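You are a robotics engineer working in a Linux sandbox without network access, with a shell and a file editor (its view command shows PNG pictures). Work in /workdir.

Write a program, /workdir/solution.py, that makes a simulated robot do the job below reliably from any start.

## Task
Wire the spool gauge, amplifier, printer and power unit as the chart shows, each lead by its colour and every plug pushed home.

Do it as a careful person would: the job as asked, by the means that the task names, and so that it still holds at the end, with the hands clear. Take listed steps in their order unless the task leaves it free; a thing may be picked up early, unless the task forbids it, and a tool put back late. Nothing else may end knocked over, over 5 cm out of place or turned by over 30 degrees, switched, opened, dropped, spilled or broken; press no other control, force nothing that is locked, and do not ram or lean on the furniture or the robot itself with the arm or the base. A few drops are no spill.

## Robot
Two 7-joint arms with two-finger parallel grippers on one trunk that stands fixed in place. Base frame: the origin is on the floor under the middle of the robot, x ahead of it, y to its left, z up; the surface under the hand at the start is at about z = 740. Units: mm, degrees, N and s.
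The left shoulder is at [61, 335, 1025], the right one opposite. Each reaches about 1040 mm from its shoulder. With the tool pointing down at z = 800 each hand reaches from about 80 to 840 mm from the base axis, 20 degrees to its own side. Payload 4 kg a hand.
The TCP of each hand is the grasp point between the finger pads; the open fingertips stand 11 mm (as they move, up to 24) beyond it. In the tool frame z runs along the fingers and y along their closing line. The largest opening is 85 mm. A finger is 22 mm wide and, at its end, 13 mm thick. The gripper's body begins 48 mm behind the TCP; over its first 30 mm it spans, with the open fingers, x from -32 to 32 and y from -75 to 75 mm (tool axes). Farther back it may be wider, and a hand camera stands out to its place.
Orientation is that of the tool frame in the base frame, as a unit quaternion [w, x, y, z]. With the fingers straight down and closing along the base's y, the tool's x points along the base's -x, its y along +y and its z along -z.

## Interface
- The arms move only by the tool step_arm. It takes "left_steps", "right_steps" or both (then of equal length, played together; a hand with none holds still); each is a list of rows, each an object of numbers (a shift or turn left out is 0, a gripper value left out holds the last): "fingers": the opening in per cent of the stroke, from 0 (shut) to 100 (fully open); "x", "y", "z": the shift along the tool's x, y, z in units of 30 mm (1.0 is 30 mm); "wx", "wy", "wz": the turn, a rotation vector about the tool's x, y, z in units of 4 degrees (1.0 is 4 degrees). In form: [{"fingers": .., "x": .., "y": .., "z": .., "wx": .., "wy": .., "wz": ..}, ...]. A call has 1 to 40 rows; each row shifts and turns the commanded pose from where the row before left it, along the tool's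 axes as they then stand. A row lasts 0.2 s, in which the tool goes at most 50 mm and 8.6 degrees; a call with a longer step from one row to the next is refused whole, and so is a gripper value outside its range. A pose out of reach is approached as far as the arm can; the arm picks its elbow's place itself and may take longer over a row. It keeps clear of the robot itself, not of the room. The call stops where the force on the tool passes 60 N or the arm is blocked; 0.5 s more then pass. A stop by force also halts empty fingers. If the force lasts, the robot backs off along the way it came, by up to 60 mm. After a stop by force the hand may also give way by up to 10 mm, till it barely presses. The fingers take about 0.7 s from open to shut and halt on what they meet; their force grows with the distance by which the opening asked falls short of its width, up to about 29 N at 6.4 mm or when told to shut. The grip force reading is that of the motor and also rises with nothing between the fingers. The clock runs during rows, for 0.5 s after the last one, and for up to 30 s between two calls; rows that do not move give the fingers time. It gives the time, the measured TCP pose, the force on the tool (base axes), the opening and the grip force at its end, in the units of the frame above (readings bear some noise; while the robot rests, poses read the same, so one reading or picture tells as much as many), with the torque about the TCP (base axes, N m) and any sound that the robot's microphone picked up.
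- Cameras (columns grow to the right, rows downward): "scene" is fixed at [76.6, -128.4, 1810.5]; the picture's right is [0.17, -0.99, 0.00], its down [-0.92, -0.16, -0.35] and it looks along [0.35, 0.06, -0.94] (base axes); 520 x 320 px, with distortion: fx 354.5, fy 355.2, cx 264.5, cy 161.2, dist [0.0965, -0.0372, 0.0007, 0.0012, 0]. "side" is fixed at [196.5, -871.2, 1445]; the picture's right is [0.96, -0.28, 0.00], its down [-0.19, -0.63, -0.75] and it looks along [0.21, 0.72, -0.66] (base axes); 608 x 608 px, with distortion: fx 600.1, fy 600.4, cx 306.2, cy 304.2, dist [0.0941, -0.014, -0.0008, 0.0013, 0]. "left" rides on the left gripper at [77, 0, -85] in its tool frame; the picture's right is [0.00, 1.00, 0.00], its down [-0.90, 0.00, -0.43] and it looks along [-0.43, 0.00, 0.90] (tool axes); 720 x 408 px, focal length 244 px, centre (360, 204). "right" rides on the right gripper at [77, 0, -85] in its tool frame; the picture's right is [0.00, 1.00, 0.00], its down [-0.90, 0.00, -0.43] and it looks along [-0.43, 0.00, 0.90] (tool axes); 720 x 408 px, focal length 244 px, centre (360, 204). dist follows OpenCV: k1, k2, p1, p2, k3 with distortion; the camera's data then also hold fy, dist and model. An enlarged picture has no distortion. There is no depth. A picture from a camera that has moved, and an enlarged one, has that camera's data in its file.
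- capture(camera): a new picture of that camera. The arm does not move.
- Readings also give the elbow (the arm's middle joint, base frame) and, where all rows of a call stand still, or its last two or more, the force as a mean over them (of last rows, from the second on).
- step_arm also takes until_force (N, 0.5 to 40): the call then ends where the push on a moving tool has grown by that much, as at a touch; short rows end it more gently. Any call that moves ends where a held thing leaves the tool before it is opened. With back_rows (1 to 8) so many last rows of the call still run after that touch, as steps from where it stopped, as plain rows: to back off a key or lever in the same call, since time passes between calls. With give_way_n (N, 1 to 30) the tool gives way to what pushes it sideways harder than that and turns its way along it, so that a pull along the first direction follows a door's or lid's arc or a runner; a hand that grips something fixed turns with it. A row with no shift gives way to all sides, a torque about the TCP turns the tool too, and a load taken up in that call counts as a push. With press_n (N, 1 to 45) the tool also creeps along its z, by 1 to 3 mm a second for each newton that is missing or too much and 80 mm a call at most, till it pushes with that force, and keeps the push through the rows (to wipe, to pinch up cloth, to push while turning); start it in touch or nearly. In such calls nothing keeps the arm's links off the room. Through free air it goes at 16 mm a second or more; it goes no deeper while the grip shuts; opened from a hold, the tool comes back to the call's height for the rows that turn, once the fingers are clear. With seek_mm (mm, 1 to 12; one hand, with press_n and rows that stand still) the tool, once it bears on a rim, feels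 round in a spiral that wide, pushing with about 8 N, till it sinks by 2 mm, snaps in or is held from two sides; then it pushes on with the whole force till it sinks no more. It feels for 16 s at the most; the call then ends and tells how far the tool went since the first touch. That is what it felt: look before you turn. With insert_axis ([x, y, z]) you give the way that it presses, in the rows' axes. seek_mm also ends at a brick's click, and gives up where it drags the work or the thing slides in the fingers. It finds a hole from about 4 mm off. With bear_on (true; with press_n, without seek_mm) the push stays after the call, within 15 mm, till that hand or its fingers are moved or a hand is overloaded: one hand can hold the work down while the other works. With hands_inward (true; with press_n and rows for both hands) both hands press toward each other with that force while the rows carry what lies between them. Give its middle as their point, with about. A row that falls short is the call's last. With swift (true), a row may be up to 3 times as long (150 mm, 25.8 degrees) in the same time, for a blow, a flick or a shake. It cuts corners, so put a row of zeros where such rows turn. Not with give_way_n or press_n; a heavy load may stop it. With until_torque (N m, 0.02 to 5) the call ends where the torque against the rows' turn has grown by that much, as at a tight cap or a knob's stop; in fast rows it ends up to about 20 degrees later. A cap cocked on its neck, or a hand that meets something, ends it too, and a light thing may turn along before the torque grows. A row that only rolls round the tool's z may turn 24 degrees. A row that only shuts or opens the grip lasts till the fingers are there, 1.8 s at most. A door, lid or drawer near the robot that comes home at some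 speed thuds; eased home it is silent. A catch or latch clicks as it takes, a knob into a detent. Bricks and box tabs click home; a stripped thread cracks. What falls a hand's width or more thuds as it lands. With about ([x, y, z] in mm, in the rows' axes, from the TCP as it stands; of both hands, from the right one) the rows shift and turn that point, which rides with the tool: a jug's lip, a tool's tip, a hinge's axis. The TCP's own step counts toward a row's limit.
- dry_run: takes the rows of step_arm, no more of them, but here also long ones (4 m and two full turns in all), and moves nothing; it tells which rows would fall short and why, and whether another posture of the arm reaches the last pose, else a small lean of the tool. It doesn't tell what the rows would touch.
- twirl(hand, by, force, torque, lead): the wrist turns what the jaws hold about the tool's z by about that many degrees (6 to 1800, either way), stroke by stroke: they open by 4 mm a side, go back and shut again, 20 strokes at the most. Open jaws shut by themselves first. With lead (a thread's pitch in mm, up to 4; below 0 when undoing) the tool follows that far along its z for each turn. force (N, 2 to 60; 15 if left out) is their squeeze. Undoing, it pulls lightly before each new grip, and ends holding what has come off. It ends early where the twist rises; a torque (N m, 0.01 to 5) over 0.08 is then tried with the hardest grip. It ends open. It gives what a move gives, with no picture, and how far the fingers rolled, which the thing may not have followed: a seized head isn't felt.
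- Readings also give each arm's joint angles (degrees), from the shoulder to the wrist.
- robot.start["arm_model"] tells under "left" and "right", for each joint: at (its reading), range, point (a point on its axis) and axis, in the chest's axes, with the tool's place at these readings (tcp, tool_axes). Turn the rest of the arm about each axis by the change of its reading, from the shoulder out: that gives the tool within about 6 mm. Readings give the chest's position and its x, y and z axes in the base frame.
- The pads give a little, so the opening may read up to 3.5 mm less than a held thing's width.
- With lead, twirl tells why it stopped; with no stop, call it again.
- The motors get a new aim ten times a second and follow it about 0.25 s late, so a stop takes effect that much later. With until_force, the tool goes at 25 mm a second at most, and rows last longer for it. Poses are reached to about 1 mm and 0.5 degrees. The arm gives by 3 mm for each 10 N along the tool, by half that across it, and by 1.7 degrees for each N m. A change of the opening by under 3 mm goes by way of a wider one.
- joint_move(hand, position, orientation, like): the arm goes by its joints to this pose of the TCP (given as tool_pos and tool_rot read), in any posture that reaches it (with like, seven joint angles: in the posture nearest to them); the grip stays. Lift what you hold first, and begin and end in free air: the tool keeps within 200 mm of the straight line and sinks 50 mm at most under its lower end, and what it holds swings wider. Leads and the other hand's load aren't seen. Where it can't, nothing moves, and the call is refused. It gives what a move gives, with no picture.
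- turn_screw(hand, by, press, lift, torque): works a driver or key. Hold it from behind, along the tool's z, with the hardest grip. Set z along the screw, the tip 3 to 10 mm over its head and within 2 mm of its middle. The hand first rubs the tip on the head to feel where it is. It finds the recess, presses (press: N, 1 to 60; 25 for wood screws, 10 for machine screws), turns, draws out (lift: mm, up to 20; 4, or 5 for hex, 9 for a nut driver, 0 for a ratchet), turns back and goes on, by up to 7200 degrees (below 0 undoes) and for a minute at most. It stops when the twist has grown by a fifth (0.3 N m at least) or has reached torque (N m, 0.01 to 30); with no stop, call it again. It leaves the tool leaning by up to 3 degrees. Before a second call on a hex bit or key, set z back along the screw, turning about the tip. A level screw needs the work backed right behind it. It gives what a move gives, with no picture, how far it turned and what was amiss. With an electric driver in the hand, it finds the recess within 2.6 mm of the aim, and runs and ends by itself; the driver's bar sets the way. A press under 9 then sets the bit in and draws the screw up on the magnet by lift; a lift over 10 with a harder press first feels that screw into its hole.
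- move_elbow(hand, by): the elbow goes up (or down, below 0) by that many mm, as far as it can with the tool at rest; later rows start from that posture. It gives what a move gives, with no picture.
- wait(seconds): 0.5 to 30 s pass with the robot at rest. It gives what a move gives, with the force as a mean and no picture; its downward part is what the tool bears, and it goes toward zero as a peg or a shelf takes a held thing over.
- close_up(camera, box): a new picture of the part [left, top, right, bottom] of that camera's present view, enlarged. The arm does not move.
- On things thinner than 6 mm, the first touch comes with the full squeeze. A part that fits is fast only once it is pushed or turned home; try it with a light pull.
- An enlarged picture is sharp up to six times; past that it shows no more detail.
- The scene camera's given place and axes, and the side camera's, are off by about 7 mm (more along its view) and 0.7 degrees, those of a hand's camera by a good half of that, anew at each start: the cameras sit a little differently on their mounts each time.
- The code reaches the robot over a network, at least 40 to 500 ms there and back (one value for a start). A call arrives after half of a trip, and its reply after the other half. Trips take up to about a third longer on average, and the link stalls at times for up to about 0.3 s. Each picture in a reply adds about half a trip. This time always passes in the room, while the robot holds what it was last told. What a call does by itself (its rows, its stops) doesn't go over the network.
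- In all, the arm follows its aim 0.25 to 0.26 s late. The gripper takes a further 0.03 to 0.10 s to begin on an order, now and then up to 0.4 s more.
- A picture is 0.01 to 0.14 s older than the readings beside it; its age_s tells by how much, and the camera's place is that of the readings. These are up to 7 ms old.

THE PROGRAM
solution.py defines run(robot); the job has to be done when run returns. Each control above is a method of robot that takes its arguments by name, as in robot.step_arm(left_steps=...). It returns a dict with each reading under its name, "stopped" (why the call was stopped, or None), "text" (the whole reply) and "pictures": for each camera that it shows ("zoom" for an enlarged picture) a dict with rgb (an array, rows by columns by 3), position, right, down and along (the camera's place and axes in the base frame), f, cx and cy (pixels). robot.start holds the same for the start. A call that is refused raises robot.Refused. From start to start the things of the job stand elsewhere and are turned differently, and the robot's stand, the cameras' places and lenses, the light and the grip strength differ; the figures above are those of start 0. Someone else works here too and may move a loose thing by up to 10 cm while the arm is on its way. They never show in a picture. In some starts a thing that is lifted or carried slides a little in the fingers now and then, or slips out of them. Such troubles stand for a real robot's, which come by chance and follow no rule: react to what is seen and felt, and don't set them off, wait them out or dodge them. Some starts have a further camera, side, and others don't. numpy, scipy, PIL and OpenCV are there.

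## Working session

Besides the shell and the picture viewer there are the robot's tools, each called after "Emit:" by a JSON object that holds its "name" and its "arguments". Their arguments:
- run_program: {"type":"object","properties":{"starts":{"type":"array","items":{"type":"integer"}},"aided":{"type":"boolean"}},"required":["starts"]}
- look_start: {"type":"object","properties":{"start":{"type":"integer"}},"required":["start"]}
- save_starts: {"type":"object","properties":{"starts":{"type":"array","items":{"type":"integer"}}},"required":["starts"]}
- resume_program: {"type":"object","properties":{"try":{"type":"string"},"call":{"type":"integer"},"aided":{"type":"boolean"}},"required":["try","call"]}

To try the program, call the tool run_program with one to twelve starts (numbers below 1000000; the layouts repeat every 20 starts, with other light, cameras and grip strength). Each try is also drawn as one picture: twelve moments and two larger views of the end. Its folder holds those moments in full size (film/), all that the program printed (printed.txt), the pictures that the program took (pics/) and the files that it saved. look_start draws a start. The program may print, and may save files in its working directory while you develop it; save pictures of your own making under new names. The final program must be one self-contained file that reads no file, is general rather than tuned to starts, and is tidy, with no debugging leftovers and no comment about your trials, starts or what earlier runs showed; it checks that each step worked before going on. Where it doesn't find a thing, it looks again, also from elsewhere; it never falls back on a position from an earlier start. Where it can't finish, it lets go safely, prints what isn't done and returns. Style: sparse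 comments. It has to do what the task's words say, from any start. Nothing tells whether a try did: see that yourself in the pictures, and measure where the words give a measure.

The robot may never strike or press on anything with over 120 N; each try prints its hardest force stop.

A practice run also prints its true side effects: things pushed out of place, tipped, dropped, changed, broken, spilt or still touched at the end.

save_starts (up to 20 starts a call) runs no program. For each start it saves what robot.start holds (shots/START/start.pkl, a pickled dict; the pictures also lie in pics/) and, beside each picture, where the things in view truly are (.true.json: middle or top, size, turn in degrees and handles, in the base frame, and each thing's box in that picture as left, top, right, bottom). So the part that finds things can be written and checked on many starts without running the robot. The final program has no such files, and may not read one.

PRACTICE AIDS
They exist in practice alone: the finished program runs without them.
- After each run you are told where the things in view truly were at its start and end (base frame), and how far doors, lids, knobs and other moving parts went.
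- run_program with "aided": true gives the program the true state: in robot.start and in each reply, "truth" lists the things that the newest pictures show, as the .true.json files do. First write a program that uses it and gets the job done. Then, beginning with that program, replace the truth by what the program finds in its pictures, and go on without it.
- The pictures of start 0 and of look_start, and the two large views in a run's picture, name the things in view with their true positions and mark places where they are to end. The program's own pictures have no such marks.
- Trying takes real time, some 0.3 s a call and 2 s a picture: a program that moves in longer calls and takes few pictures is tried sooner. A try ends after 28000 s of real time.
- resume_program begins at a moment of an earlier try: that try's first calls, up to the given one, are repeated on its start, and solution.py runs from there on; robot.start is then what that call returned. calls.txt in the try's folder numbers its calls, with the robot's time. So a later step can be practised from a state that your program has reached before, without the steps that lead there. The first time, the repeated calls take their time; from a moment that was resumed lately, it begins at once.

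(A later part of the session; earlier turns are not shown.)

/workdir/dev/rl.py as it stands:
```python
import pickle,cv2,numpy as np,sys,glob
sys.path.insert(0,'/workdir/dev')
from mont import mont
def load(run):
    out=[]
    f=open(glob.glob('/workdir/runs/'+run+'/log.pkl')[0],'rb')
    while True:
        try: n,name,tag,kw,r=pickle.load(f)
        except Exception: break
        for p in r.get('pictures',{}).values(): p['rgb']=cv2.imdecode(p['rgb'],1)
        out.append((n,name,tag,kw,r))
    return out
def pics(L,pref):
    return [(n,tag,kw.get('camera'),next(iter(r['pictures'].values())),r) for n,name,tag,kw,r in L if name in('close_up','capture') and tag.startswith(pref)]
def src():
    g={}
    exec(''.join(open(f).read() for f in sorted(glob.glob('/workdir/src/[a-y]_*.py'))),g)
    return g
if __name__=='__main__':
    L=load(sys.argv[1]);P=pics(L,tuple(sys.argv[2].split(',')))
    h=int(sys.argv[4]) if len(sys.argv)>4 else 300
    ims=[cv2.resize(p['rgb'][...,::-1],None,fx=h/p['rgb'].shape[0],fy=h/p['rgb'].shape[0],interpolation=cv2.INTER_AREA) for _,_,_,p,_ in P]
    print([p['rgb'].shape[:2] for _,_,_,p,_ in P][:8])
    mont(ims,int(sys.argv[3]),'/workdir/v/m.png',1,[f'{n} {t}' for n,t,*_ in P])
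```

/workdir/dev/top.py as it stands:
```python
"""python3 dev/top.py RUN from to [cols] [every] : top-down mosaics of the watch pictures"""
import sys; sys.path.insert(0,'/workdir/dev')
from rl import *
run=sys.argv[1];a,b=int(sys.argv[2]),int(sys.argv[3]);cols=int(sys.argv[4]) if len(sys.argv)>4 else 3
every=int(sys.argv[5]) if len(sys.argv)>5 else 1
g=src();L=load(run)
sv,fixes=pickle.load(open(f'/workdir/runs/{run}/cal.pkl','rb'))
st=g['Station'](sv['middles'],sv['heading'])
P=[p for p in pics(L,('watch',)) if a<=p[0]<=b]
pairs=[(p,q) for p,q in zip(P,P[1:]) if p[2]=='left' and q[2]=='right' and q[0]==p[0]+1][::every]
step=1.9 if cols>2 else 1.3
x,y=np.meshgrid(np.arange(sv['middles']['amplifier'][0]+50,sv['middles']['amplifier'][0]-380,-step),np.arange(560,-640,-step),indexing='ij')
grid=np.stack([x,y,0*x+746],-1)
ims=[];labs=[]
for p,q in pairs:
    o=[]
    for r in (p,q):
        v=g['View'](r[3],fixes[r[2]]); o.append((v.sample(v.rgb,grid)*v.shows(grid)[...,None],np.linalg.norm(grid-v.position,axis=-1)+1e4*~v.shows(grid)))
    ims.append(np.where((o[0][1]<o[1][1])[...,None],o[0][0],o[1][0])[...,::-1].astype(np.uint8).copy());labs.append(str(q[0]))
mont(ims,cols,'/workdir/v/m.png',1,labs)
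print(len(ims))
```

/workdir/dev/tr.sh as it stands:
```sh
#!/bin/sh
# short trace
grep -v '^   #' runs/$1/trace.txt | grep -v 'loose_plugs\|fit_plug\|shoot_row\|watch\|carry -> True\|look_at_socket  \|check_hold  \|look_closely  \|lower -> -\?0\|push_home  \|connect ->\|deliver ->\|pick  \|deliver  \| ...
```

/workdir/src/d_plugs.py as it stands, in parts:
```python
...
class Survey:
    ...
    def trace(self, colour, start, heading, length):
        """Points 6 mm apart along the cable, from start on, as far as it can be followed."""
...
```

Emit:
{"name": "run_program", "arguments": {"starts": [40,41,42,43,44,45,46,47,51,53,54,56], "aided": true}}

```text
start 40: the program ran to its end; ended at 1723 s after 846 calls; force stops 0; side effects: none; picture: runs/010_start40/film.png
truly, at the start (base frame, mm): red lead middle [497.0, 36.0, 743.0]; red plug middle [491.0, 310.0, 747.0], turned 2.0 degrees; red plug middle [470.0, -236.0, 747.0], turned 165.0 degrees; yellow lead middle [326.0, -37.0, 743.0]; yellow plug middle [339.0, 237.0, 747.0], turned -2.0 degrees; yellow plug middle [318.0, -312.0, 747.0], turned 178.0 degrees; green lead middle [416.0, 35.0, 743.0]; green plug middle [417.0, 309.0, 747.0], turned -1.0 degrees; green plug middle [405.0, -240.0, 747.0], turned 176.0 degrees; blue lead middle [295.0, -218.0, 743.0]; blue plug middle [280.0, 56.0, 747.0], turned 2.0 degrees; blue plug middle [304.0, -493.0, 747.0], turned -178.0 degrees; white lead middle [493.0, -313.0, 743.0]; white plug middle [534.0, -84.0, 746.0], turned -9.0 degrees; white plug middle [450.0, -542.0, 746.0], turned 170.0 degrees; black lead middle [407.0, -114.0, 744.0]
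truly, at the end (base frame, mm): red lead middle [446.0, 103.0, 755.0]; red plug middle [574.0, 247.0, 781.0], turned -89.0 degrees; red plug middle [574.0, -33.0, 779.0], turned -89.0 degrees; yellow lead middle [485.0, 30.0, 770.0]; yellow plug middle [574.0, 199.0, 780.0], turned 90.0 degrees; yellow plug middle [574.0, -128.0, 780.0], turned -93.0 degrees; green lead middle [461.0, 58.0, 762.0]; green plug middle [574.0, 151.0, 780.0], turned -90.0 degrees; green plug middle [573.0, 15.0, 779.0], turned 90.0 degrees; blue lead middle [488.0, 15.0, 778.0]; blue plug middle [574.0, 103.0, 780.0], turned -87.0 degrees; blue plug middle [574.0, -80.0, 780.0], turned -92.0 degrees; white lead middle [429.0, -160.0, 754.0]; white plug middle [444.0, -234.0, 751.0], turned -158.0 degrees; white plug middle [480.0, -208.0, 750.0], turned -59.0 degrees; black lead middle [441.0, -59.0, 762.0]
Not finished: too many tries
No plug is home in socket DATA of the amplifier.
No plug is home in socket DATA of the printer.
No plug is home in socket 12 V of the amplifier.
No plug is home in socket 12 V of the power unit.

start 41: the program ran to its end; ended at 732 s after 429 calls; force stops 0; side effects: none; picture: runs/010_start41/film.png
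truly, at the start (base frame, mm): red lead middle [537.0, -16.0, 743.0]; red plug middle [551.0, 258.0, 747.0], turned -4.0 degrees; red plug middle [517.0, -290.0, 747.0], turned 177.0 degrees; yellow lead middle [407.0, 97.0, 743.0]; yellow plug middle [397.0, 371.0, 747.0], turned 3.0 degrees; yellow plug middle [423.0, -177.0, 747.0], turned -177.0 degrees; green lead middle [490.0, 92.0, 744.0]; green plug middle [446.0, 362.0, 747.0], turned 9.0 degrees; green plug middle [564.0, -169.0, 748.0], turned -157.0 degrees; blue lead middle [300.0, -221.0, 743.0]; blue plug middle [305.0, 53.0, 747.0], turned -2.0 degrees; blue plug middle [290.0, -495.0, 747.0], turned 178.0 degrees; white lead middle [361.0, -161.0, 743.0]; white plug middle [356.0, 73.0, 746.0], turned 1.0 degrees; white plug middle [366.0, -394.0, 746.0], turned -179.0 degrees; black lead middle [545.0, -328.0, 743.0]
truly, at the end (base frame, mm): red lead middle [447.0, 114.0, 756.0]; red plug middle [574.0, 247.0, 781.0], turned -89.0 degrees; red plug middle [574.0, -33.0, 780.0], turned -90.0 degrees; yellow lead middle [455.0, 33.0, 759.0]; yellow plug middle [574.0, 199.0, 781.0], turned -91.0 degrees; yellow plug middle [574.0, -129.0, 781.0], turned -89.0 degrees; green lead middle [434.0, 71.0, 759.0]; green plug middle [574.0, 151.0, 781.0], turned -89.0 degrees; green plug middle [574.0, 15.0, 781.0], turned -91.0 degrees; blue lead middle [435.0, 7.0, 759.0]; blue plug middle [574.0, 103.0, 781.0], turned -89.0 degrees; blue plug middle [574.0, -81.0, 780.0], turned -90.0 degrees; white lead middle [454.0, -260.0, 761.0]; white plug middle [573.0, -177.0, 781.0], turned -90.0 degrees; white plug middle [573.0, -335.0, 781.0], turned -90.0 degrees; black lead middle [463.0, -343.0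, 760.0]

start 42: the program ran to its end; ended at 719 s after 365 calls; force stops 0; side effects: none; picture: runs/010_start42/film.png
truly, at the start (base frame, mm): red lead middle [462.0, 126.0, 743.0]; red plug middle [465.0, 400.0, 747.0], turned 0.0 degrees; red plug middle [422.0, -144.0, 747.0], turned 162.0 degrees; yellow lead middle [382.0, 12.0, 744.0]; yellow plug middle [432.0, 281.0, 747.0], turned -10.0 degrees; yellow plug middle [338.0, -259.0, 747.0], turned 171.0 degrees; green lead middle [388.0, 45.0, 744.0]; green plug middle [368.0, 319.0, 747.0], turned 2.0 degrees; green plug middle [406.0, -229.0, 747.0], turned -177.0 degrees; blue lead middle [303.0, -97.0, 743.0]; blue plug middle [276.0, 176.0, 747.0], turned 5.0 degrees; blue plug middle [326.0, -370.0, 747.0], turned -175.0 degrees; white lead middle [371.0, -137.0, 743.0]; white plug middle [351.0, 96.0, 746.0], turned 5.0 degrees; white plug middle [390.0, -369.0, 746.0], turned -175.0 degrees; black lead middle [486.0, -112.0, 743.0]
truly, at the end (base frame, mm): red lead middle [446.0, 209.0, 757.0]; red plug middle [574.0, 347.0, 781.0], turned -89.0 degrees; red plug middle [574.0, 67.0, 781.0], turned -91.0 degrees; yellow lead middle [455.0, 133.0, 760.0]; yellow plug middle [574.0, 299.0, 781.0], turned -91.0 degrees; yellow plug middle [574.0, -29.0, 781.0], turned -90.0 degrees; green lead middle [434.0, 171.0, 758.0]; green plug middle [574.0, 251.0, 780.0], turned -90.0 degrees; green plug middle [574.0, 115.0, 781.0], turned -91.0 degrees; blue lead middle [435.0, 101.0, 759.0]; blue plug middle [574.0, 203.0, 781.0], turned -89.0 degrees; blue plug middle [574.0, 19.0, 781.0], turned -91.0 degrees; white lead middle [454.0, -160.0, 761.0]; white plug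 middle [573.0, -77.0, 781.0], turned -90.0 degrees; white plug middle [573.0, -235.0, 781.0], turned -90.0 degrees; black lead middle [463.0, -243.0, 761.0]

start 43: the program ran to its end; ended at 981 s after 556 calls; force stops 0; side effects: none; picture: runs/010_start43/film.png
truly, at the start (base frame, mm): red lead middle [587.0, -135.0, 743.0]; red plug middle [608.0, 139.0, 747.0], turned -5.0 degrees; red plug middle [562.0, -408.0, 747.0], turned 175.0 degrees; yellow lead middle [374.0, -13.0, 743.0]; yellow plug middle [360.0, 261.0, 747.0], turned 3.0 degrees; yellow plug middle [375.0, -288.0, 747.0], turned 178.0 degrees; green lead middle [528.0, 28.0, 743.0]; green plug middle [468.0, 296.0, 747.0], turned 12.0 degrees; green plug middle [585.0, -240.0, 748.0], turned -165.0 degrees; blue lead middle [429.0, -213.0, 744.0]; blue plug middle [491.0, 49.0, 747.0], turned -2.0 degrees; blue plug middle [350.0, -474.0, 747.0], turned 165.0 degrees; white lead middle [442.0, -223.0, 743.0]; white plug middle [430.0, 7.0, 746.0], turned -12.0 degrees; white plug middle [438.0, -455.0, 746.0], turned 174.0 degrees; black lead middle [541.0, -293.0, 744.0]
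truly, at the end (base frame, mm): red lead middle [532.0, 7.0, 759.0]; red plug middle [624.0, 197.0, 781.0], turned 86.0 degrees; red plug middle [624.0, -84.0, 780.0], turned -88.0 degrees; yellow lead middle [503.0, -19.0, 759.0]; yellow plug middle [624.0, 149.0, 780.0], turned -90.0 degrees; yellow plug middle [624.0, -179.0, 780.0], turned -90.0 degrees; green lead middle [562.0, -71.0, 772.0]; green plug middle [624.0, 100.0, 781.0], turned -87.0 degrees; green plug middle [624.0, -37.0, 780.0], turned -86.0 degrees; blue lead middle [494.0, -16.0, 756.0]; blue plug middle [624.0, 53.0, 780.0], turned -90.0 degrees; blue plug middle [624.0, -131.0, 780.0], turned -90.0 degrees; white lead middle [515.0, -279.0, 761.0]; white plug middle [623.0, -226.0, 780.0], turned -92.0 degrees; white plug middle [623.0, -385.0, 781.0], turned -91.0 degrees; black lead middle [570.0, -324.0, 773.0]

start 44: the program ran to its end; ended at 762 s after 379 calls; force stops 0; side effects: none; picture: runs/010_start44/film.png
truly, at the start (base frame, mm): red lead middle [481.0, 76.0, 743.0]; red plug middle [443.0, 346.0, 747.0], turned 12.0 degrees; red plug middle [511.0, -197.0, 747.0], turned -174.0 degrees; yellow lead middle [345.0, 185.0, 743.0]; yellow plug middle [353.0, 459.0, 747.0], turned -1.0 degrees; yellow plug middle [341.0, -90.0, 747.0], turned 179.0 degrees; green lead middle [548.0, 153.0, 743.0]; green plug middle [576.0, 426.0, 747.0], turned -8.0 degrees; green plug middle [542.0, -121.0, 747.0], turned -178.0 degrees; blue lead middle [328.0, -13.0, 743.0]; blue plug middle [310.0, 261.0, 747.0], turned 3.0 degrees; blue plug middle [340.0, -288.0, 747.0], turned -177.0 degrees; white lead middle [429.0, -25.0, 743.0]; white plug middle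 [453.0, 205.0, 746.0], turned 4.0 degrees; white plug middle [389.0, -255.0, 746.0], turned 171.0 degrees; black lead middle [420.0, -173.0, 743.0]
truly, at the end (base frame, mm): red lead middle [445.0, 205.0, 759.0]; red plug middle [574.0, 347.0, 781.0], turned -89.0 degrees; red plug middle [574.0, 67.0, 781.0], turned -92.0 degrees; yellow lead middle [454.0, 131.0, 765.0]; yellow plug middle [574.0, 299.0, 781.0], turned -91.0 degrees; yellow plug middle [574.0, -29.0, 781.0], turned -89.0 degrees; green lead middle [436.0, 201.0, 758.0]; green plug middle [574.0, 251.0, 781.0], turned -89.0 degrees; green plug middle [574.0, 115.0, 781.0], turned -91.0 degrees; blue lead middle [435.0, 110.0, 758.0]; blue plug middle [574.0, 203.0, 781.0], turned -89.0 degrees; blue plug middle [574.0, 19.0, 781.0], turned -91.0 degrees; white lead middle [454.0, -163.0, 761.0]; white plug middle [573.0, -77.0, 781.0], turned -89.0 degrees; white plug middle [573.0, -235.0, 781.0], turned -90.0 degrees; black lead middle [462.0, -244.0, 760.0]

start 45: the program ran to its end; ended at 820 s after 448 calls; force stops 0; side effects: none; picture: runs/010_start45/film.png
truly, at the start (base frame, mm): red lead middle [544.0, 88.0, 744.0]; red plug middle [586.0, 359.0, 747.0], turned -9.0 degrees; red plug middle [493.0, -181.0, 748.0], turned 174.0 degrees; yellow lead middle [298.0, 10.0, 743.0]; yellow plug middle [291.0, 283.0, 747.0], turned 2.0 degrees; yellow plug middle [322.0, -261.0, 747.0], turned -171.0 degrees; green lead middle [513.0, 92.0, 743.0]; green plug middle [459.0, 361.0, 747.0], turned 11.0 degrees; green plug middle [562.0, -178.0, 747.0], turned -169.0 degrees; blue lead middle [313.0, -223.0, 743.0]; blue plug middle [291.0, 46.0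, 747.0], turned 17.0 degrees; blue plug middle [314.0, -496.0, 747.0], turned -178.0 degrees; white lead middle [380.0, -255.0, 743.0]; white plug middle [370.0, -22.0, 746.0], turned 2.0 degrees; white plug middle [389.0, -489.0, 746.0], turned -178.0 degrees; black lead middle [504.0, -128.0, 743.0]
truly, at the end (base frame, mm): red lead middle [448.0, 110.0, 756.0]; red plug middle [574.0, 247.0, 780.0], turned -90.0 degrees; red plug middle [574.0, -33.0, 780.0], turned -90.0 degrees; yellow lead middle [454.0, 33.0, 762.0]; yellow plug middle [574.0, 199.0, 780.0], turned -90.0 degrees; yellow plug middle [574.0, -129.0, 780.0], turned -90.0 degrees; green lead middle [439.0, 55.0, 760.0]; green plug middle [574.0, 151.0, 781.0], turned -87.0 degrees; green plug middle [574.0, 15.0, 780.0], turned -90.0 degrees; blue lead middle [438.0, 28.0, 759.0]; blue plug middle [574.0, 103.0, 780.0], turned -90.0 degrees; blue plug middle [574.0, -81.0, 780.0], turned -90.0 degrees; white lead middle [455.0, -261.0, 759.0]; white plug middle [573.0, -177.0, 781.0], turned -90.0 degrees; white plug middle [573.0, -335.0, 781.0], turned -90.0 degrees; black lead middle [479.0, -313.0, 769.0]

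start 46: the program ran to its end; ended at 689 s after 379 calls; force stops 0; side effects: none; picture: runs/010_start46/film.png
truly, at the start (base frame, mm): red lead middle [451.0, -106.0, 743.0]; red plug middle [472.0, 168.0, 747.0], turned -5.0 degrees; red plug middle [425.0, -379.0, 747.0], turned 175.0 degrees; yellow lead middle [257.0, -78.0, 743.0]; yellow plug middle [240.0, 196.0, 747.0], turned 4.0 degrees; yellow plug middle [279.0, -351.0, 747.0], turned -176.0 degrees; green lead middle [411.0, 121.0, 743.0]; green plug middle [362.0, 391.0, 747.0], turned 10.0 degrees; green plug middle [456.0, -150.0, 747.0], turned -170.0 degrees; blue lead middle [344.0, -100.0, 743.0]; blue plug middle [319.0, 174.0, 747.0], turned 5.0 degrees; blue plug middle [363.0, -373.0, 747.0], turned -175.0 degrees; white lead middle [298.0, -233.0, 743.0]; white plug middle [299.0, 1.0, 746.0], turned 0.0 degrees; white plug middle [297.0, -466.0, 746.0], turned 180.0 degrees; black lead middle [391.0, -241.0, 743.0]
truly, at the end (base frame, mm): red lead middle [395.0, 102.0, 757.0]; red plug middle [524.0, 248.0, 780.0], turned -92.0 degrees; red plug middle [524.0, -33.0, 780.0], turned -90.0 degrees; yellow lead middle [404.0, 31.0, 763.0]; yellow plug middle [524.0, 199.0, 781.0], turned -90.0 degrees; yellow plug middle [525.0, -129.0, 780.0], turned -90.0 degrees; green lead middle [384.0, 80.0, 758.0]; green plug middle [524.0, 151.0, 780.0], turned -90.0 degrees; green plug middle [524.0, 15.0, 780.0], turned -90.0 degrees; blue lead middle [385.0, 12.0, 758.0]; blue plug middle [523.0, 103.0, 781.0], turned -89.0 degrees; blue plug middle [524.0, -81.0, 780.0], turned -90.0 degrees; white lead middle [404.0, -260.0, 760.0]; white plug middle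 [523.0, -177.0, 780.0], turned -90.0 degrees; white plug middle [523.0, -335.0, 781.0], turned -90.0 degrees; black lead middle [413.0, -344.0, 760.0]

start 47: the program ran to its end; ended at 731 s after 424 calls; force stops 0; side effects: none; picture: runs/010_start47/film.png
truly, at the start (base frame, mm): red lead middle [493.0, -160.0, 743.0]; red plug middle [488.0, 114.0, 747.0], turned 0.0 degrees; red plug middle [492.0, -435.0, 747.0], turned -180.0 degrees; yellow lead middle [279.0, -12.0, 743.0]; yellow plug middle [289.0, 262.0, 747.0], turned -2.0 degrees; yellow plug middle [274.0, -287.0, 747.0], turned 178.0 degrees; green lead middle [440.0, -88.0, 744.0]; green plug middle [463.0, 185.0, 747.0], turned -6.0 degrees; green plug middle [400.0, -360.0, 747.0], turned 171.0 degrees; blue lead middle [304.0, -226.0, 743.0]; blue plug middle [326.0, 48.0, 747.0], turned -5.0 degrees; blue plug middle [277.0, -499.0, 747.0], turned 175.0 degrees; white lead middle [423.0, -196.0, 743.0]; white plug middle [412.0, 37.0, 746.0], turned 3.0 degrees; white plug middle [437.0, -429.0, 746.0], turned 177.0 degrees; black lead middle [354.0, -277.0, 743.0]
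truly, at the end (base frame, mm): red lead middle [397.0, 62.0, 758.0]; red plug middle [524.0, 197.0, 780.0], turned -90.0 degrees; red plug middle [524.0, -83.0, 780.0], turned -90.0 degrees; yellow lead middle [404.0, -18.0, 764.0]; yellow plug middle [524.0, 149.0, 780.0], turned -90.0 degrees; yellow plug middle [524.0, -179.0, 780.0], turned -89.0 degrees; green lead middle [389.0, 1.0, 758.0]; green plug middle [524.0, 101.0, 780.0], turned -89.0 degrees; green plug middle [524.0, -35.0, 781.0], turned -91.0 degrees; blue lead middle [385.0, -37.0, 758.0]; blue plug middle [524.0, 53.0, 780.0], turned -90.0 degrees; blue plug middle [524.0, -131.0, 780.0], turned -90.0 degrees; white lead middle [406.0, -316.0, 760.0]; white plug middle [523.0, -227.0, 781.0], turned -90.0 degrees; white plug middle [523.0, -385.0, 781.0], turned -90.0 degrees; black lead middle [411.0, -393.0, 763.0]

start 51: the program ran to its end; ended at 735 s after 412 calls; force stops 0; side effects: none; picture: runs/010_start51/film.png
truly, at the start (base frame, mm): red lead middle [632.0, -172.0, 743.0]; red plug middle [631.0, 103.0, 747.0], turned 0.0 degrees; red plug middle [629.0, -446.0, 747.0], turned 180.0 degrees; yellow lead middle [552.0, 65.0, 743.0]; yellow plug middle [504.0, 335.0, 747.0], turned 6.0 degrees; yellow plug middle [602.0, -205.0, 747.0], turned -170.0 degrees; green lead middle [528.0, -83.0, 744.0]; green plug middle [569.0, 188.0, 747.0], turned -10.0 degrees; green plug middle [490.0, -355.0, 747.0], turned 173.0 degrees; blue lead middle [395.0, -148.0, 743.0]; blue plug middle [396.0, 126.0, 747.0], turned -1.0 degrees; blue plug middle [390.0, -423.0, 747.0], turned 179.0 degrees; white lead middle [504.0, -384.0, 743.0]; white plug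 middle [464.0, -154.0, 746.0], turned 10.0 degrees; white plug middle [544.0, -614.0, 746.0], turned -170.0 degrees; black lead middle [566.0, -337.0, 743.0]
truly, at the end (base frame, mm): red lead middle [546.0, 56.0, 757.0]; red plug middle [674.0, 197.0, 781.0], turned -89.0 degrees; red plug middle [674.0, -83.0, 781.0], turned -91.0 degrees; yellow lead middle [554.0, -16.0, 758.0]; yellow plug middle [674.0, 149.0, 781.0], turned -89.0 degrees; yellow plug middle [674.0, -179.0, 781.0], turned -90.0 degrees; green lead middle [533.0, 24.0, 759.0]; green plug middle [674.0, 101.0, 781.0], turned -89.0 degrees; green plug middle [674.0, -35.0, 780.0], turned -89.0 degrees; blue lead middle [535.0, -46.0, 760.0]; blue plug middle [674.0, 53.0, 781.0], turned -89.0 degrees; blue plug middle [674.0, -131.0, 781.0], turned -91.0 degrees; white lead middle [555.0, -310.0, 761.0]; white plug middle [673.0, -226.0, 781.0], turned -90.0 degrees; white plug middle [673.0, -385.0, 781.0], turned -90.0 degrees; black lead middle [563.0, -394.0, 760.0]

start 53: the program ran to its end; ended at 753 s after 437 calls; force stops 0; side effects: none; picture: runs/010_start53/film.png
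truly, at the start (base frame, mm): red lead middle [584.0, 76.0, 743.0]; red plug middle [583.0, 350.0, 747.0], turned 0.0 degrees; red plug middle [579.0, -199.0, 747.0], turned 180.0 degrees; yellow lead middle [350.0, -52.0, 743.0]; yellow plug middle [326.0, 221.0, 747.0], turned 5.0 degrees; yellow plug middle [379.0, -325.0, 747.0], turned -175.0 degrees; green lead middle [497.0, -104.0, 744.0]; green plug middle [455.0, 165.0, 747.0], turned 9.0 degrees; green plug middle [532.0, -375.0, 747.0], turned -173.0 degrees; blue lead middle [335.0, -217.0, 743.0]; blue plug middle [324.0, 57.0, 747.0], turned 2.0 degrees; blue plug middle [341.0, -492.0, 747.0], turned -178.0 degrees; white lead middle [438.0, -198.0, 743.0]; white plug middle [427.0, 35.0, 746.0], turned 3.0 degrees; white plug middle [448.0, -431.0, 746.0], turned -177.0 degrees; black lead middle [494.0, -233.0, 744.0]
truly, at the end (base frame, mm): red lead middle [495.0, 105.0, 758.0]; red plug middle [624.0, 247.0, 781.0], turned -89.0 degrees; red plug middle [624.0, -33.0, 781.0], turned -91.0 degrees; yellow lead middle [504.0, 31.0, 763.0]; yellow plug middle [624.0, 199.0, 781.0], turned -91.0 degrees; yellow plug middle [624.0, -129.0, 781.0], turned -89.0 degrees; green lead middle [483.0, 79.0, 758.0]; green plug middle [624.0, 151.0, 781.0], turned -91.0 degrees; green plug middle [624.0, 15.0, 780.0], turned -91.0 degrees; blue lead middle [486.0, 2.0, 757.0]; blue plug middle [624.0, 103.0, 781.0], turned -89.0 degrees; blue plug middle [624.0, -81.0, 780.0], turned -90.0 degrees; white lead middle [508.0, -278.0, 759.0]; white plug middle [623.0, -177.0, 781.0], turned -90.0 degrees; white plug middle [623.0, -335.0, 781.0], turned -89.0 degrees; black lead middle [523.0, -323.0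, 764.0]

start 54: the program ran to its end; ended at 1112 s after 596 calls; force stops 0; side effects: none; picture: runs/010_start54/film.png
truly, at the start (base frame, mm): red lead middle [551.0, -23.0, 744.0]; red plug middle [518.0, 250.0, 747.0], turned 5.0 degrees; red plug middle [622.0, -283.0, 748.0], turned -149.0 degrees; yellow lead middle [425.0, -94.0, 743.0]; yellow plug middle [494.0, 172.0, 747.0], turned -14.0 degrees; yellow plug middle [361.0, -361.0, 748.0], turned 170.0 degrees; green lead middle [426.0, -208.0, 743.0]; green plug middle [486.0, 60.0, 747.0], turned -13.0 degrees; green plug middle [352.0, -473.0, 747.0], turned 165.0 degrees; blue lead middle [381.0, -400.0, 744.0]; blue plug middle [335.0, -130.0, 747.0], turned 9.0 degrees; blue plug middle [423.0, -672.0, 747.0], turned -170.0 degrees; white lead middle [544.0, -392.0, 743.0]; white plug middle [536.0, -159.0, 746.0], turned 5.0 degrees; white plug middle [542.0, -625.0, 746.0], turned 180.0 degrees; black lead middle [528.0, -366.0, 744.0]
truly, at the end (base frame, mm): red lead middle [496.0, 10.0, 755.0]; red plug middle [624.0, 147.0, 781.0], turned -89.0 degrees; red plug middle [624.0, -133.0, 780.0], turned -90.0 degrees; yellow lead middle [529.0, -44.0, 760.0]; yellow plug middle [624.0, 99.0, 781.0], turned -85.0 degrees; yellow plug middle [624.0, -229.0, 781.0], turned -95.0 degrees; green lead middle [490.0, -33.0, 757.0]; green plug middle [624.0, 51.0, 780.0], turned -90.0 degrees; green plug middle [624.0, -85.0, 780.0], turned -90.0 degrees; blue lead middle [528.0, -31.0, 760.0]; blue plug middle [624.0, 3.0, 781.0], turned 93.0 degrees; blue plug middle [624.0, -181.0, 780.0], turned 90.0 degrees; white lead middle [507.0, -371.0, 760.0]; white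 plug middle [623.0, -277.0, 780.0], turned -90.0 degrees; white plug middle [623.0, -435.0, 781.0], turned -90.0 degrees; black lead middle [511.0, -443.0, 763.0]

start 56: the program ran to its end; ended at 731 s after 390 calls; force stops 0; side effects: none; picture: runs/010_start56/film.png
truly, at the start (base frame, mm): red lead middle [560.0, -24.0, 743.0]; red plug middle [580.0, 249.0, 747.0], turned -5.0 degrees; red plug middle [534.0, -298.0, 747.0], turned 175.0 degrees; yellow lead middle [310.0, -135.0, 743.0]; yellow plug middle [312.0, 140.0, 747.0], turned 0.0 degrees; yellow plug middle [312.0, -409.0, 747.0], turned 180.0 degrees; green lead middle [393.0, -197.0, 743.0]; green plug middle [365.0, 76.0, 747.0], turned 4.0 degrees; green plug middle [415.0, -471.0, 747.0], turned -175.0 degrees; blue lead middle [347.0, -263.0, 744.0]; blue plug middle [411.0, 3.0, 748.0], turned -24.0 degrees; blue plug middle [309.0, -535.0, 747.0], turned 172.0 degrees; white lead middle [437.0, -408.0, 743.0]; white plug middle [419.0, -176.0, 746.0], turned 4.0 degrees; white plug middle [454.0, -641.0, 746.0], turned -176.0 degrees; black lead middle [561.0, -300.0, 743.0]
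truly, at the end (base frame, mm): red lead middle [445.0, 4.0, 757.0]; red plug middle [574.0, 147.0, 781.0], turned -90.0 degrees; red plug middle [574.0, -133.0, 781.0], turned -91.0 degrees; yellow lead middle [454.0, -69.0, 764.0]; yellow plug middle [574.0, 99.0, 781.0], turned -91.0 degrees; yellow plug middle [574.0, -229.0, 781.0], turned -89.0 degrees; green lead middle [433.0, -9.0, 758.0]; green plug middle [574.0, 51.0, 780.0], turned -90.0 degrees; green plug middle [574.0, -85.0, 780.0], turned -90.0 degrees; blue lead middle [435.0, -86.0, 758.0]; blue plug middle [574.0, 3.0, 781.0], turned -89.0 degrees; blue plug middle [574.0, -181.0, 781.0], turned -91.0 degrees; white lead middle [454.0, -360.0, 761.0]; white plug middle [573.0, -277.0, 780.0], turned -90.0 degrees; white plug middle [573.0, -435.0, 781.0], turned -90.0 degrees; black lead middle [462.0, -444.0, 760.0]
```

```bash
cd /workdir; cp -r src old/src10; cat > dev/sum.sh <<'E'
#!/bin/bash
for r in /workdir/runs/$1_*; do echo "$(basename $r) snaps $(grep -c 'heard: snap' $r/trace.txt) pop $(grep -c 'heard: pop' $r/trace.txt) thud $(grep -c thud $r/trace.txt) $(grep -v '^   #' $r/trace.txt | grep -o '\] \(connect\|draw_out\|tow\|rake\|set_aside\|lay_flat\|reseat\|fetch_lost_end\|inspect_all\|push_home\|check_hold\|untangle\)' | sort | uniq -c | awk '{printf "%s=%s ",$3,$1}') $(tail -1 $r/trace.txt | cut -d' ' -f2,3)"; done
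E
chmod +x dev/sum.sh; dev/sum.sh 010; dev/tr.sh 010_start40 | grep '^\. \[\|tow\|rake\|set_aside\|None\|False' | grep -v 'draw_out ->' | head -90; python3 dev/top.py 010_start40 40 480 4 1
```

```text
010_start40 snaps 12 pop 4 thud 1 check_hold=18 connect=34 draw_out=11 fetch_lost_end=1 inspect_all=4 push_home=18 rake=4 reseat=1 set_aside=4 tow=15  846 1722.8
010_start41 snaps 12 pop 0 thud 0 check_hold=12 connect=13 draw_out=10 inspect_all=1 push_home=12 rake=1 tow=2  429 731.8
010_start42 snaps 12 pop 0 thud 0 check_hold=12 connect=12 draw_out=6 inspect_all=1 push_home=12  365 718.6
010_start43 snaps 13 pop 1 thud 0 check_hold=13 connect=17 draw_out=11 inspect_all=3 push_home=13 rake=3 tow=5  556 980.6
010_start44 snaps 12 pop 0 thud 0 check_hold=12 connect=13 draw_out=6 inspect_all=1 push_home=12 set_aside=1 tow=1  379 761.7
010_start45 snaps 12 pop 0 thud 0 check_hold=12 connect=17 draw_out=7 fetch_lost_end=1 inspect_all=1 push_home=12 rake=1 set_aside=1 tow=6  448 819.7
010_start46 snaps 12 pop 0 thud 0 check_hold=12 connect=13 draw_out=6 inspect_all=1 push_home=12 tow=1  379 689.2
010_start47 snaps 12 pop 0 thud 0 check_hold=12 connect=12 draw_out=10 inspect_all=1 push_home=12 rake=1 tow=1  424 731.4
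010_start51 snaps 12 pop 0 thud 1 check_hold=12 connect=14 draw_out=8 inspect_all=1 push_home=12 rake=1 tow=2  412 735.1
010_start53 snaps 13 pop 1 thud 0 check_hold=13 connect=12 draw_out=8 inspect_all=2 push_home=13 reseat=1  437 753.0
010_start54 snaps 12 pop 0 thud 0 check_hold=12 connect=25 draw_out=10 inspect_all=1 push_home=12 tow=9  596 1111.8
010_start56 snaps 12 pop 0 thud 0 check_hold=12 connect=12 draw_out=7 inspect_all=1 push_home=12 rake=1 set_aside=1 tow=1  390 730.9
. [3 32s] find_units 
.. calibrate -> (<[[589.2, -105.1, 780.6], [588.8, 174.9, 780.6], [590.5, -334.3, 780.6], [591.2, -453.4, 780.6]] h0.12 None> {l
. [40 89s] draw_out <white [ 451.4 -540.4 746.3] h-100 s1.05>
. [54 116s] draw_out <red [490.9 311.7 747.8] h90 s1.05>
. [68 143s] draw_out <green [417.1 311.5 747.8] h90 s1.05>
. [81 168s] connect <white [ 511.9 -184.5 746.3] h75 s1.01> (amplifier DATA)
. [99 203s] draw_out <black [ 457.2 -342.4 746.9] h-80 s0.89>
. [112 229s] draw_out <green [414.6 301.5 747.8] h90 s1.05>
. [126 254s] draw_out <black [ 433.9 -533.2 746.9] h-90 s1.03>
.. pick -> None
. [137 274s] draw_out <black [ 433.9 -536.5 746.9] h-90 s1.04>
... [137 274s] tow black array(74, 3)
... tow -> True
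. [148 297s] connect <red [ 481.8 -129.9 747.8] h-90 s1.04> (amplifier 2)
. [166 338s] draw_out <black [ 405. -476. 746.9] h-85 s1.02>
.. pick -> None
. [177 358s] draw_out <black [ 403.8 -476.3 746.9] h-90 s1.00>
... [177 358s] tow black array(74, 3)
... tow -> True
. [188 380s] draw_out <yellow [338.5 236.8 747.8] h85 s1.03>
. [203 407s] connect <yellow [ 316.8 -124.5 747.8] h-90 s1.01> (amplifier 4)
. [221 441s] connect <green [ 401.8 -127.5 747.8] h-100 s1.03> (amplifier 1)
. [240 478s] draw_out <blue [278.1 55.7 747.8] h95 s1.05>
. [254 506s] connect <blue [ 291.8 -129.3 747.8] h-85 s0.85> (amplifier 3)
. [272 541s] connect <black [418.1 51. 746.9] h95 s0.69> (amplifier 12 V)
. [287 573s] inspect_all 
.... carry -> False
.. look_at_socket -> None
. inspect_all -> False
. [318 625s] connect <green [ 573.8 -143.9 747.8] h40 s1.01> (amplifier 1)
... [318 625s] tow green array(22, 3) 400
... tow -> False
... [318 625s] rake array(27, 3)
... rake -> True
. [329 643s] connect <white [ 567.1 -157.2 746.3] h5 s0.61> (amplifier DATA)
... [332 649s] tow white array(5, 3) 400
... tow -> False
... [332 649s] rake array(5, 3)
... rake -> True
. [339 661s] inspect_all 
. [352 686s] connect <white [ 571.1 -160.9 746.3] h5 s0.89> (amplifier DATA)
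... [355 692s] tow white array(22, 3) 400
... tow -> False
... [355 692s] rake array(30, 3)
... rake -> True
. [366 711s] connect <white [ 558.3 -158.2 746.3] h5 s1.01> (amplifier DATA)
... push_home -> False
... push_home -> False
... [385 784s] set_aside <r hold [-3. 0. 19.7] lt-4.1> <white [ 553. -166.6 744.5] h-7 p-0.0 s0.00> [ 449.4 -177.4 780.6]
. [394 797s] connect <green [ 517.3 -150.3 747.8] h30 s0.95> (amplifier 1)
.. finger_lift -> None
... [397 803s] tow green array(11, 3)
... tow -> True
. [407 819s] connect <green [ 516.8 -154. 747.8] h25 s1.04> (amplifier 1)
.. finger_lift -> None
... [410 824s] tow green array(11, 3)
... tow -> True
. [420 841s] connect <green [ 518.8 -154.5 747.8] h25 s1.03> (amplifier 1)
.. finger_lift -> None
... [423 846s] tow green array(11, 3)
... tow -> True
. [433 862s] connect <white [ 485.9 -164.9 746.3] h-20 s0.97> (amplifier DATA)
.. pick -> None
. [447 885s] connect <white [ 565.8 -388.9 746.3] h0 s0.97> (printer DATA)
.. look_closely -> (None )
. [454 896s] connect <white [ 458. -352.9 746.3] h-55 s0.95> (printer DATA)
. [473 931s] connect <white [ 488.4 -326.6 746.3] h-140 s0.80> (amplifier DATA)
.. pick -> None
. [490 966s] connect <white [ 493. -331.6 746.3] h-140 s0.73> (amplifier DATA)
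... [490 966s] tow white array(74, 3)
... tow -> True
. [500 982s] connect <white [ 495. -329.6 746.3] h-140 s0.74> (amplifier DATA)
.. finger_lift -> None
... [503 990s] tow white array(74, 3)
... tow -> True
. [513 1011s] connect <white [ 495. -328.8 746.3] h-140 s0.73> (amplifier DATA)
.. pick -> None
. [530 1048s] connect <white [ 494. -330.1 746.3] h-45 s0.69> (amplifier DATA)
... [530 1048s] tow white array(21, 3)
... tow -> True
. [542 1068s] connect <green [414.5 105.8 747.8] h90 s1.04> (gauge C)
. [560 1103s] connect <green [ 458.1 -156.7 747.8] h135 s0.92> (amplifier 1)
... push_home -> False
... push_home -> False
... [582 1190s] set_aside <r hold [-1.7 0. 21.6] lt-3.6> <green [ 460.3 -153.6 747. ] h-43 p-0.3 s0.00> [449. 14.6 780.6]
. [591 1204s] connect <green [459.1 -64.1 747.8] h-180 s0.93> (amplifier 1)
. [609 1244s] connect <white [ 506.5 -336.8 746.3] h-135 s0.95> (amplifier DATA)
... [618 1269s] tow white array(5, 3)
... tow -> False
. [627 1286s] connect <blue [289.4 28.7 747.8] h135 s1.05> (gauge D)
29
```

View /workdir/v/m.png

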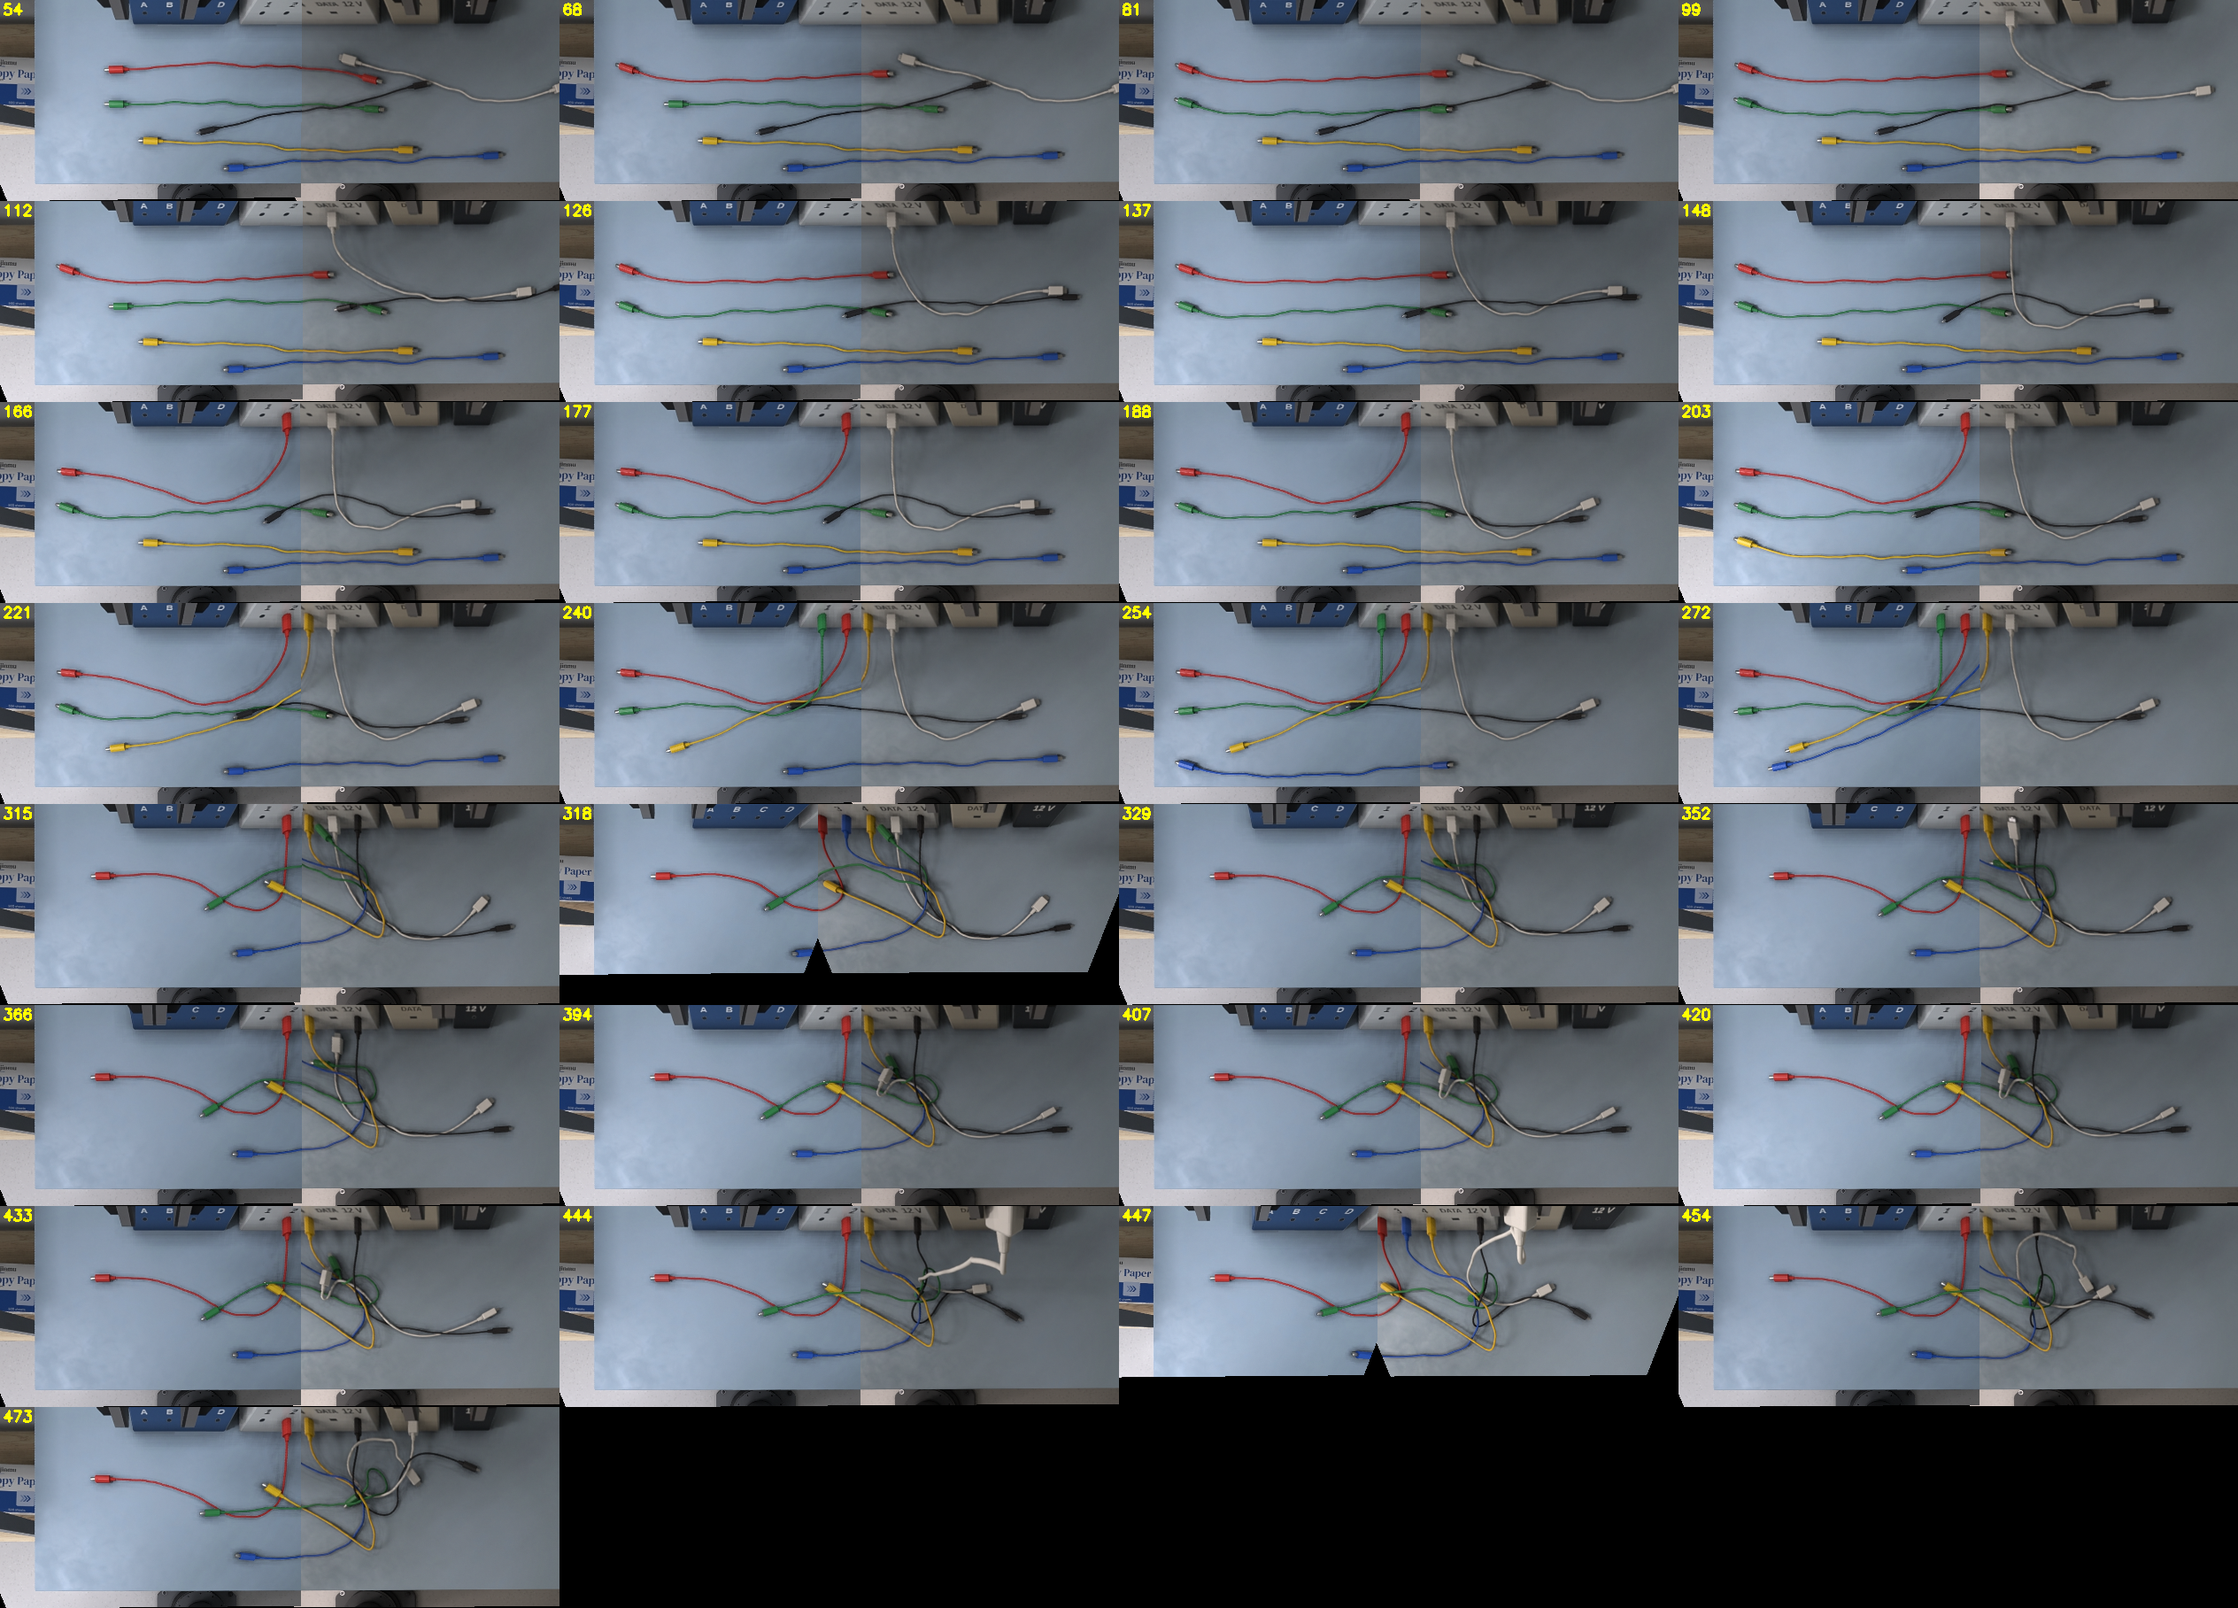

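```bash
cd /workdir && dev/tr.sh 010_start43 | grep '^\. \[\|tow -\|rake -\|set_aside\|None\|False\|reseat' | grep -v 'draw_out ->' | tail -n +3| cut -c1-100 | head -90; grep -n 'heard: pop' runs/010_start43/trace.txt | cut -c1-150; python3 dev/top.py 010_start43 30 560 5 1
```

```text
. [41 87s] draw_out <red [610.6 139.4 747.7] h85 s1.05>
... tow -> False
... rake -> True
. [52 105s] draw_out <red [536.1 137.1 747.7] h100 s1.04>
. [66 130s] draw_out <black [ 491.1 -520.1 746.8] h-105 s0.81>
. [80 155s] draw_out <green [498.6 150.9 747.7] h95 s1.04>
. [94 180s] draw_out <red [538.8 233.8 747.7] h90 s1.04>
. [108 204s] draw_out <black [ 501.2 -504.9 746.8] h-95 s0.83>
. [122 228s] draw_out <green [502. 183.4 747.7] h90 s1.03>
. [135 251s] connect <red [ 510.5 -306.4 747.7] h-90 s1.05> (amplifier 2)
. [153 283s] connect <black [494. -48.8 746.8] h110 s1.01> (amplifier 12 V)
. [171 326s] draw_out <white [ 438.3 -459.2 746.2] h-95 s1.05>
. [187 356s] draw_out <blue [487.2 53.9 747.7] h85 s1.05>
. [201 382s] connect <blue [ 433. -182.5 747.7] h-110 s1.04> (amplifier 3)
. [221 420s] draw_out <white [ 436.3 -588. 746.2] h-90 s1.05>
. [235 444s] connect <white [ 430.4 -231. 746.2] h85 s1.04> (amplifier DATA)
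. [253 476s] draw_out <yellow [360.1 263.1 747.7] h95 s1.02>
. [267 500s] connect <yellow [ 376.3 -178.4 747.7] h-85 s1.02> (amplifier 4)
. [286 542s] connect <white [ 425.5 -605.5 746.2] h-95 s1.05> (printer DATA)
. [304 574s] connect <black [ 498.1 -519.9 746.8] h-70 s1.00> (power unit 12 V)
. [322 604s] connect <green [ 541.3 -146.2 747.7] h85 s0.92> (amplifier 1)
.. finger_lift -> None
... tow -> True
. [337 635s] connect <green [ 511.2 -196.6 747.7] h95 s1.00> (amplifier 1)
. [355 668s] connect <blue [479.2 297.2 747.7] h80 s1.01> (gauge D)
. [373 699s] connect <green [419.3 82.3 747.7] h90 s1.04> (gauge C)
. [391 732s] connect <yellow [367.1 238.6 747.7] h100 s1.03> (gauge B)
. [410 769s] connect <red [524.5 199.6 747.7] h75 s1.05> (gauge A)
. [425 796s] inspect_all 
.. look_at_socket -> None
. inspect_all -> False
. [459 837s] connect <black [ 620.9 -513.1 746.8] h-30 s0.56> (power unit 12 V)
... tow -> False
... rake -> True
. [469 850s] connect <black [ 620.9 -502.3 746.8] h-20 s0.50> (power unit 12 V)
... tow -> False
... rake -> True
. [479 864s] connect <black [ 620.4 -503.1 746.8] h-20 s0.55> (power unit 12 V)
... tow -> True
. [487 882s] inspect_all 
. [514 918s] connect <black [ 554.2 -473.2 746.8] h-10 s0.99> (power unit 12 V)
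. [529 942s] inspect_all 
1358:   # 485 step_arm 879.0 r [510.3, -418.9, 770.8] F[-0.7, 0.0, -0.6] w2.5 q[-43, 56, -54, 102, -122, -53, -113] ['heard: pop']
30
```

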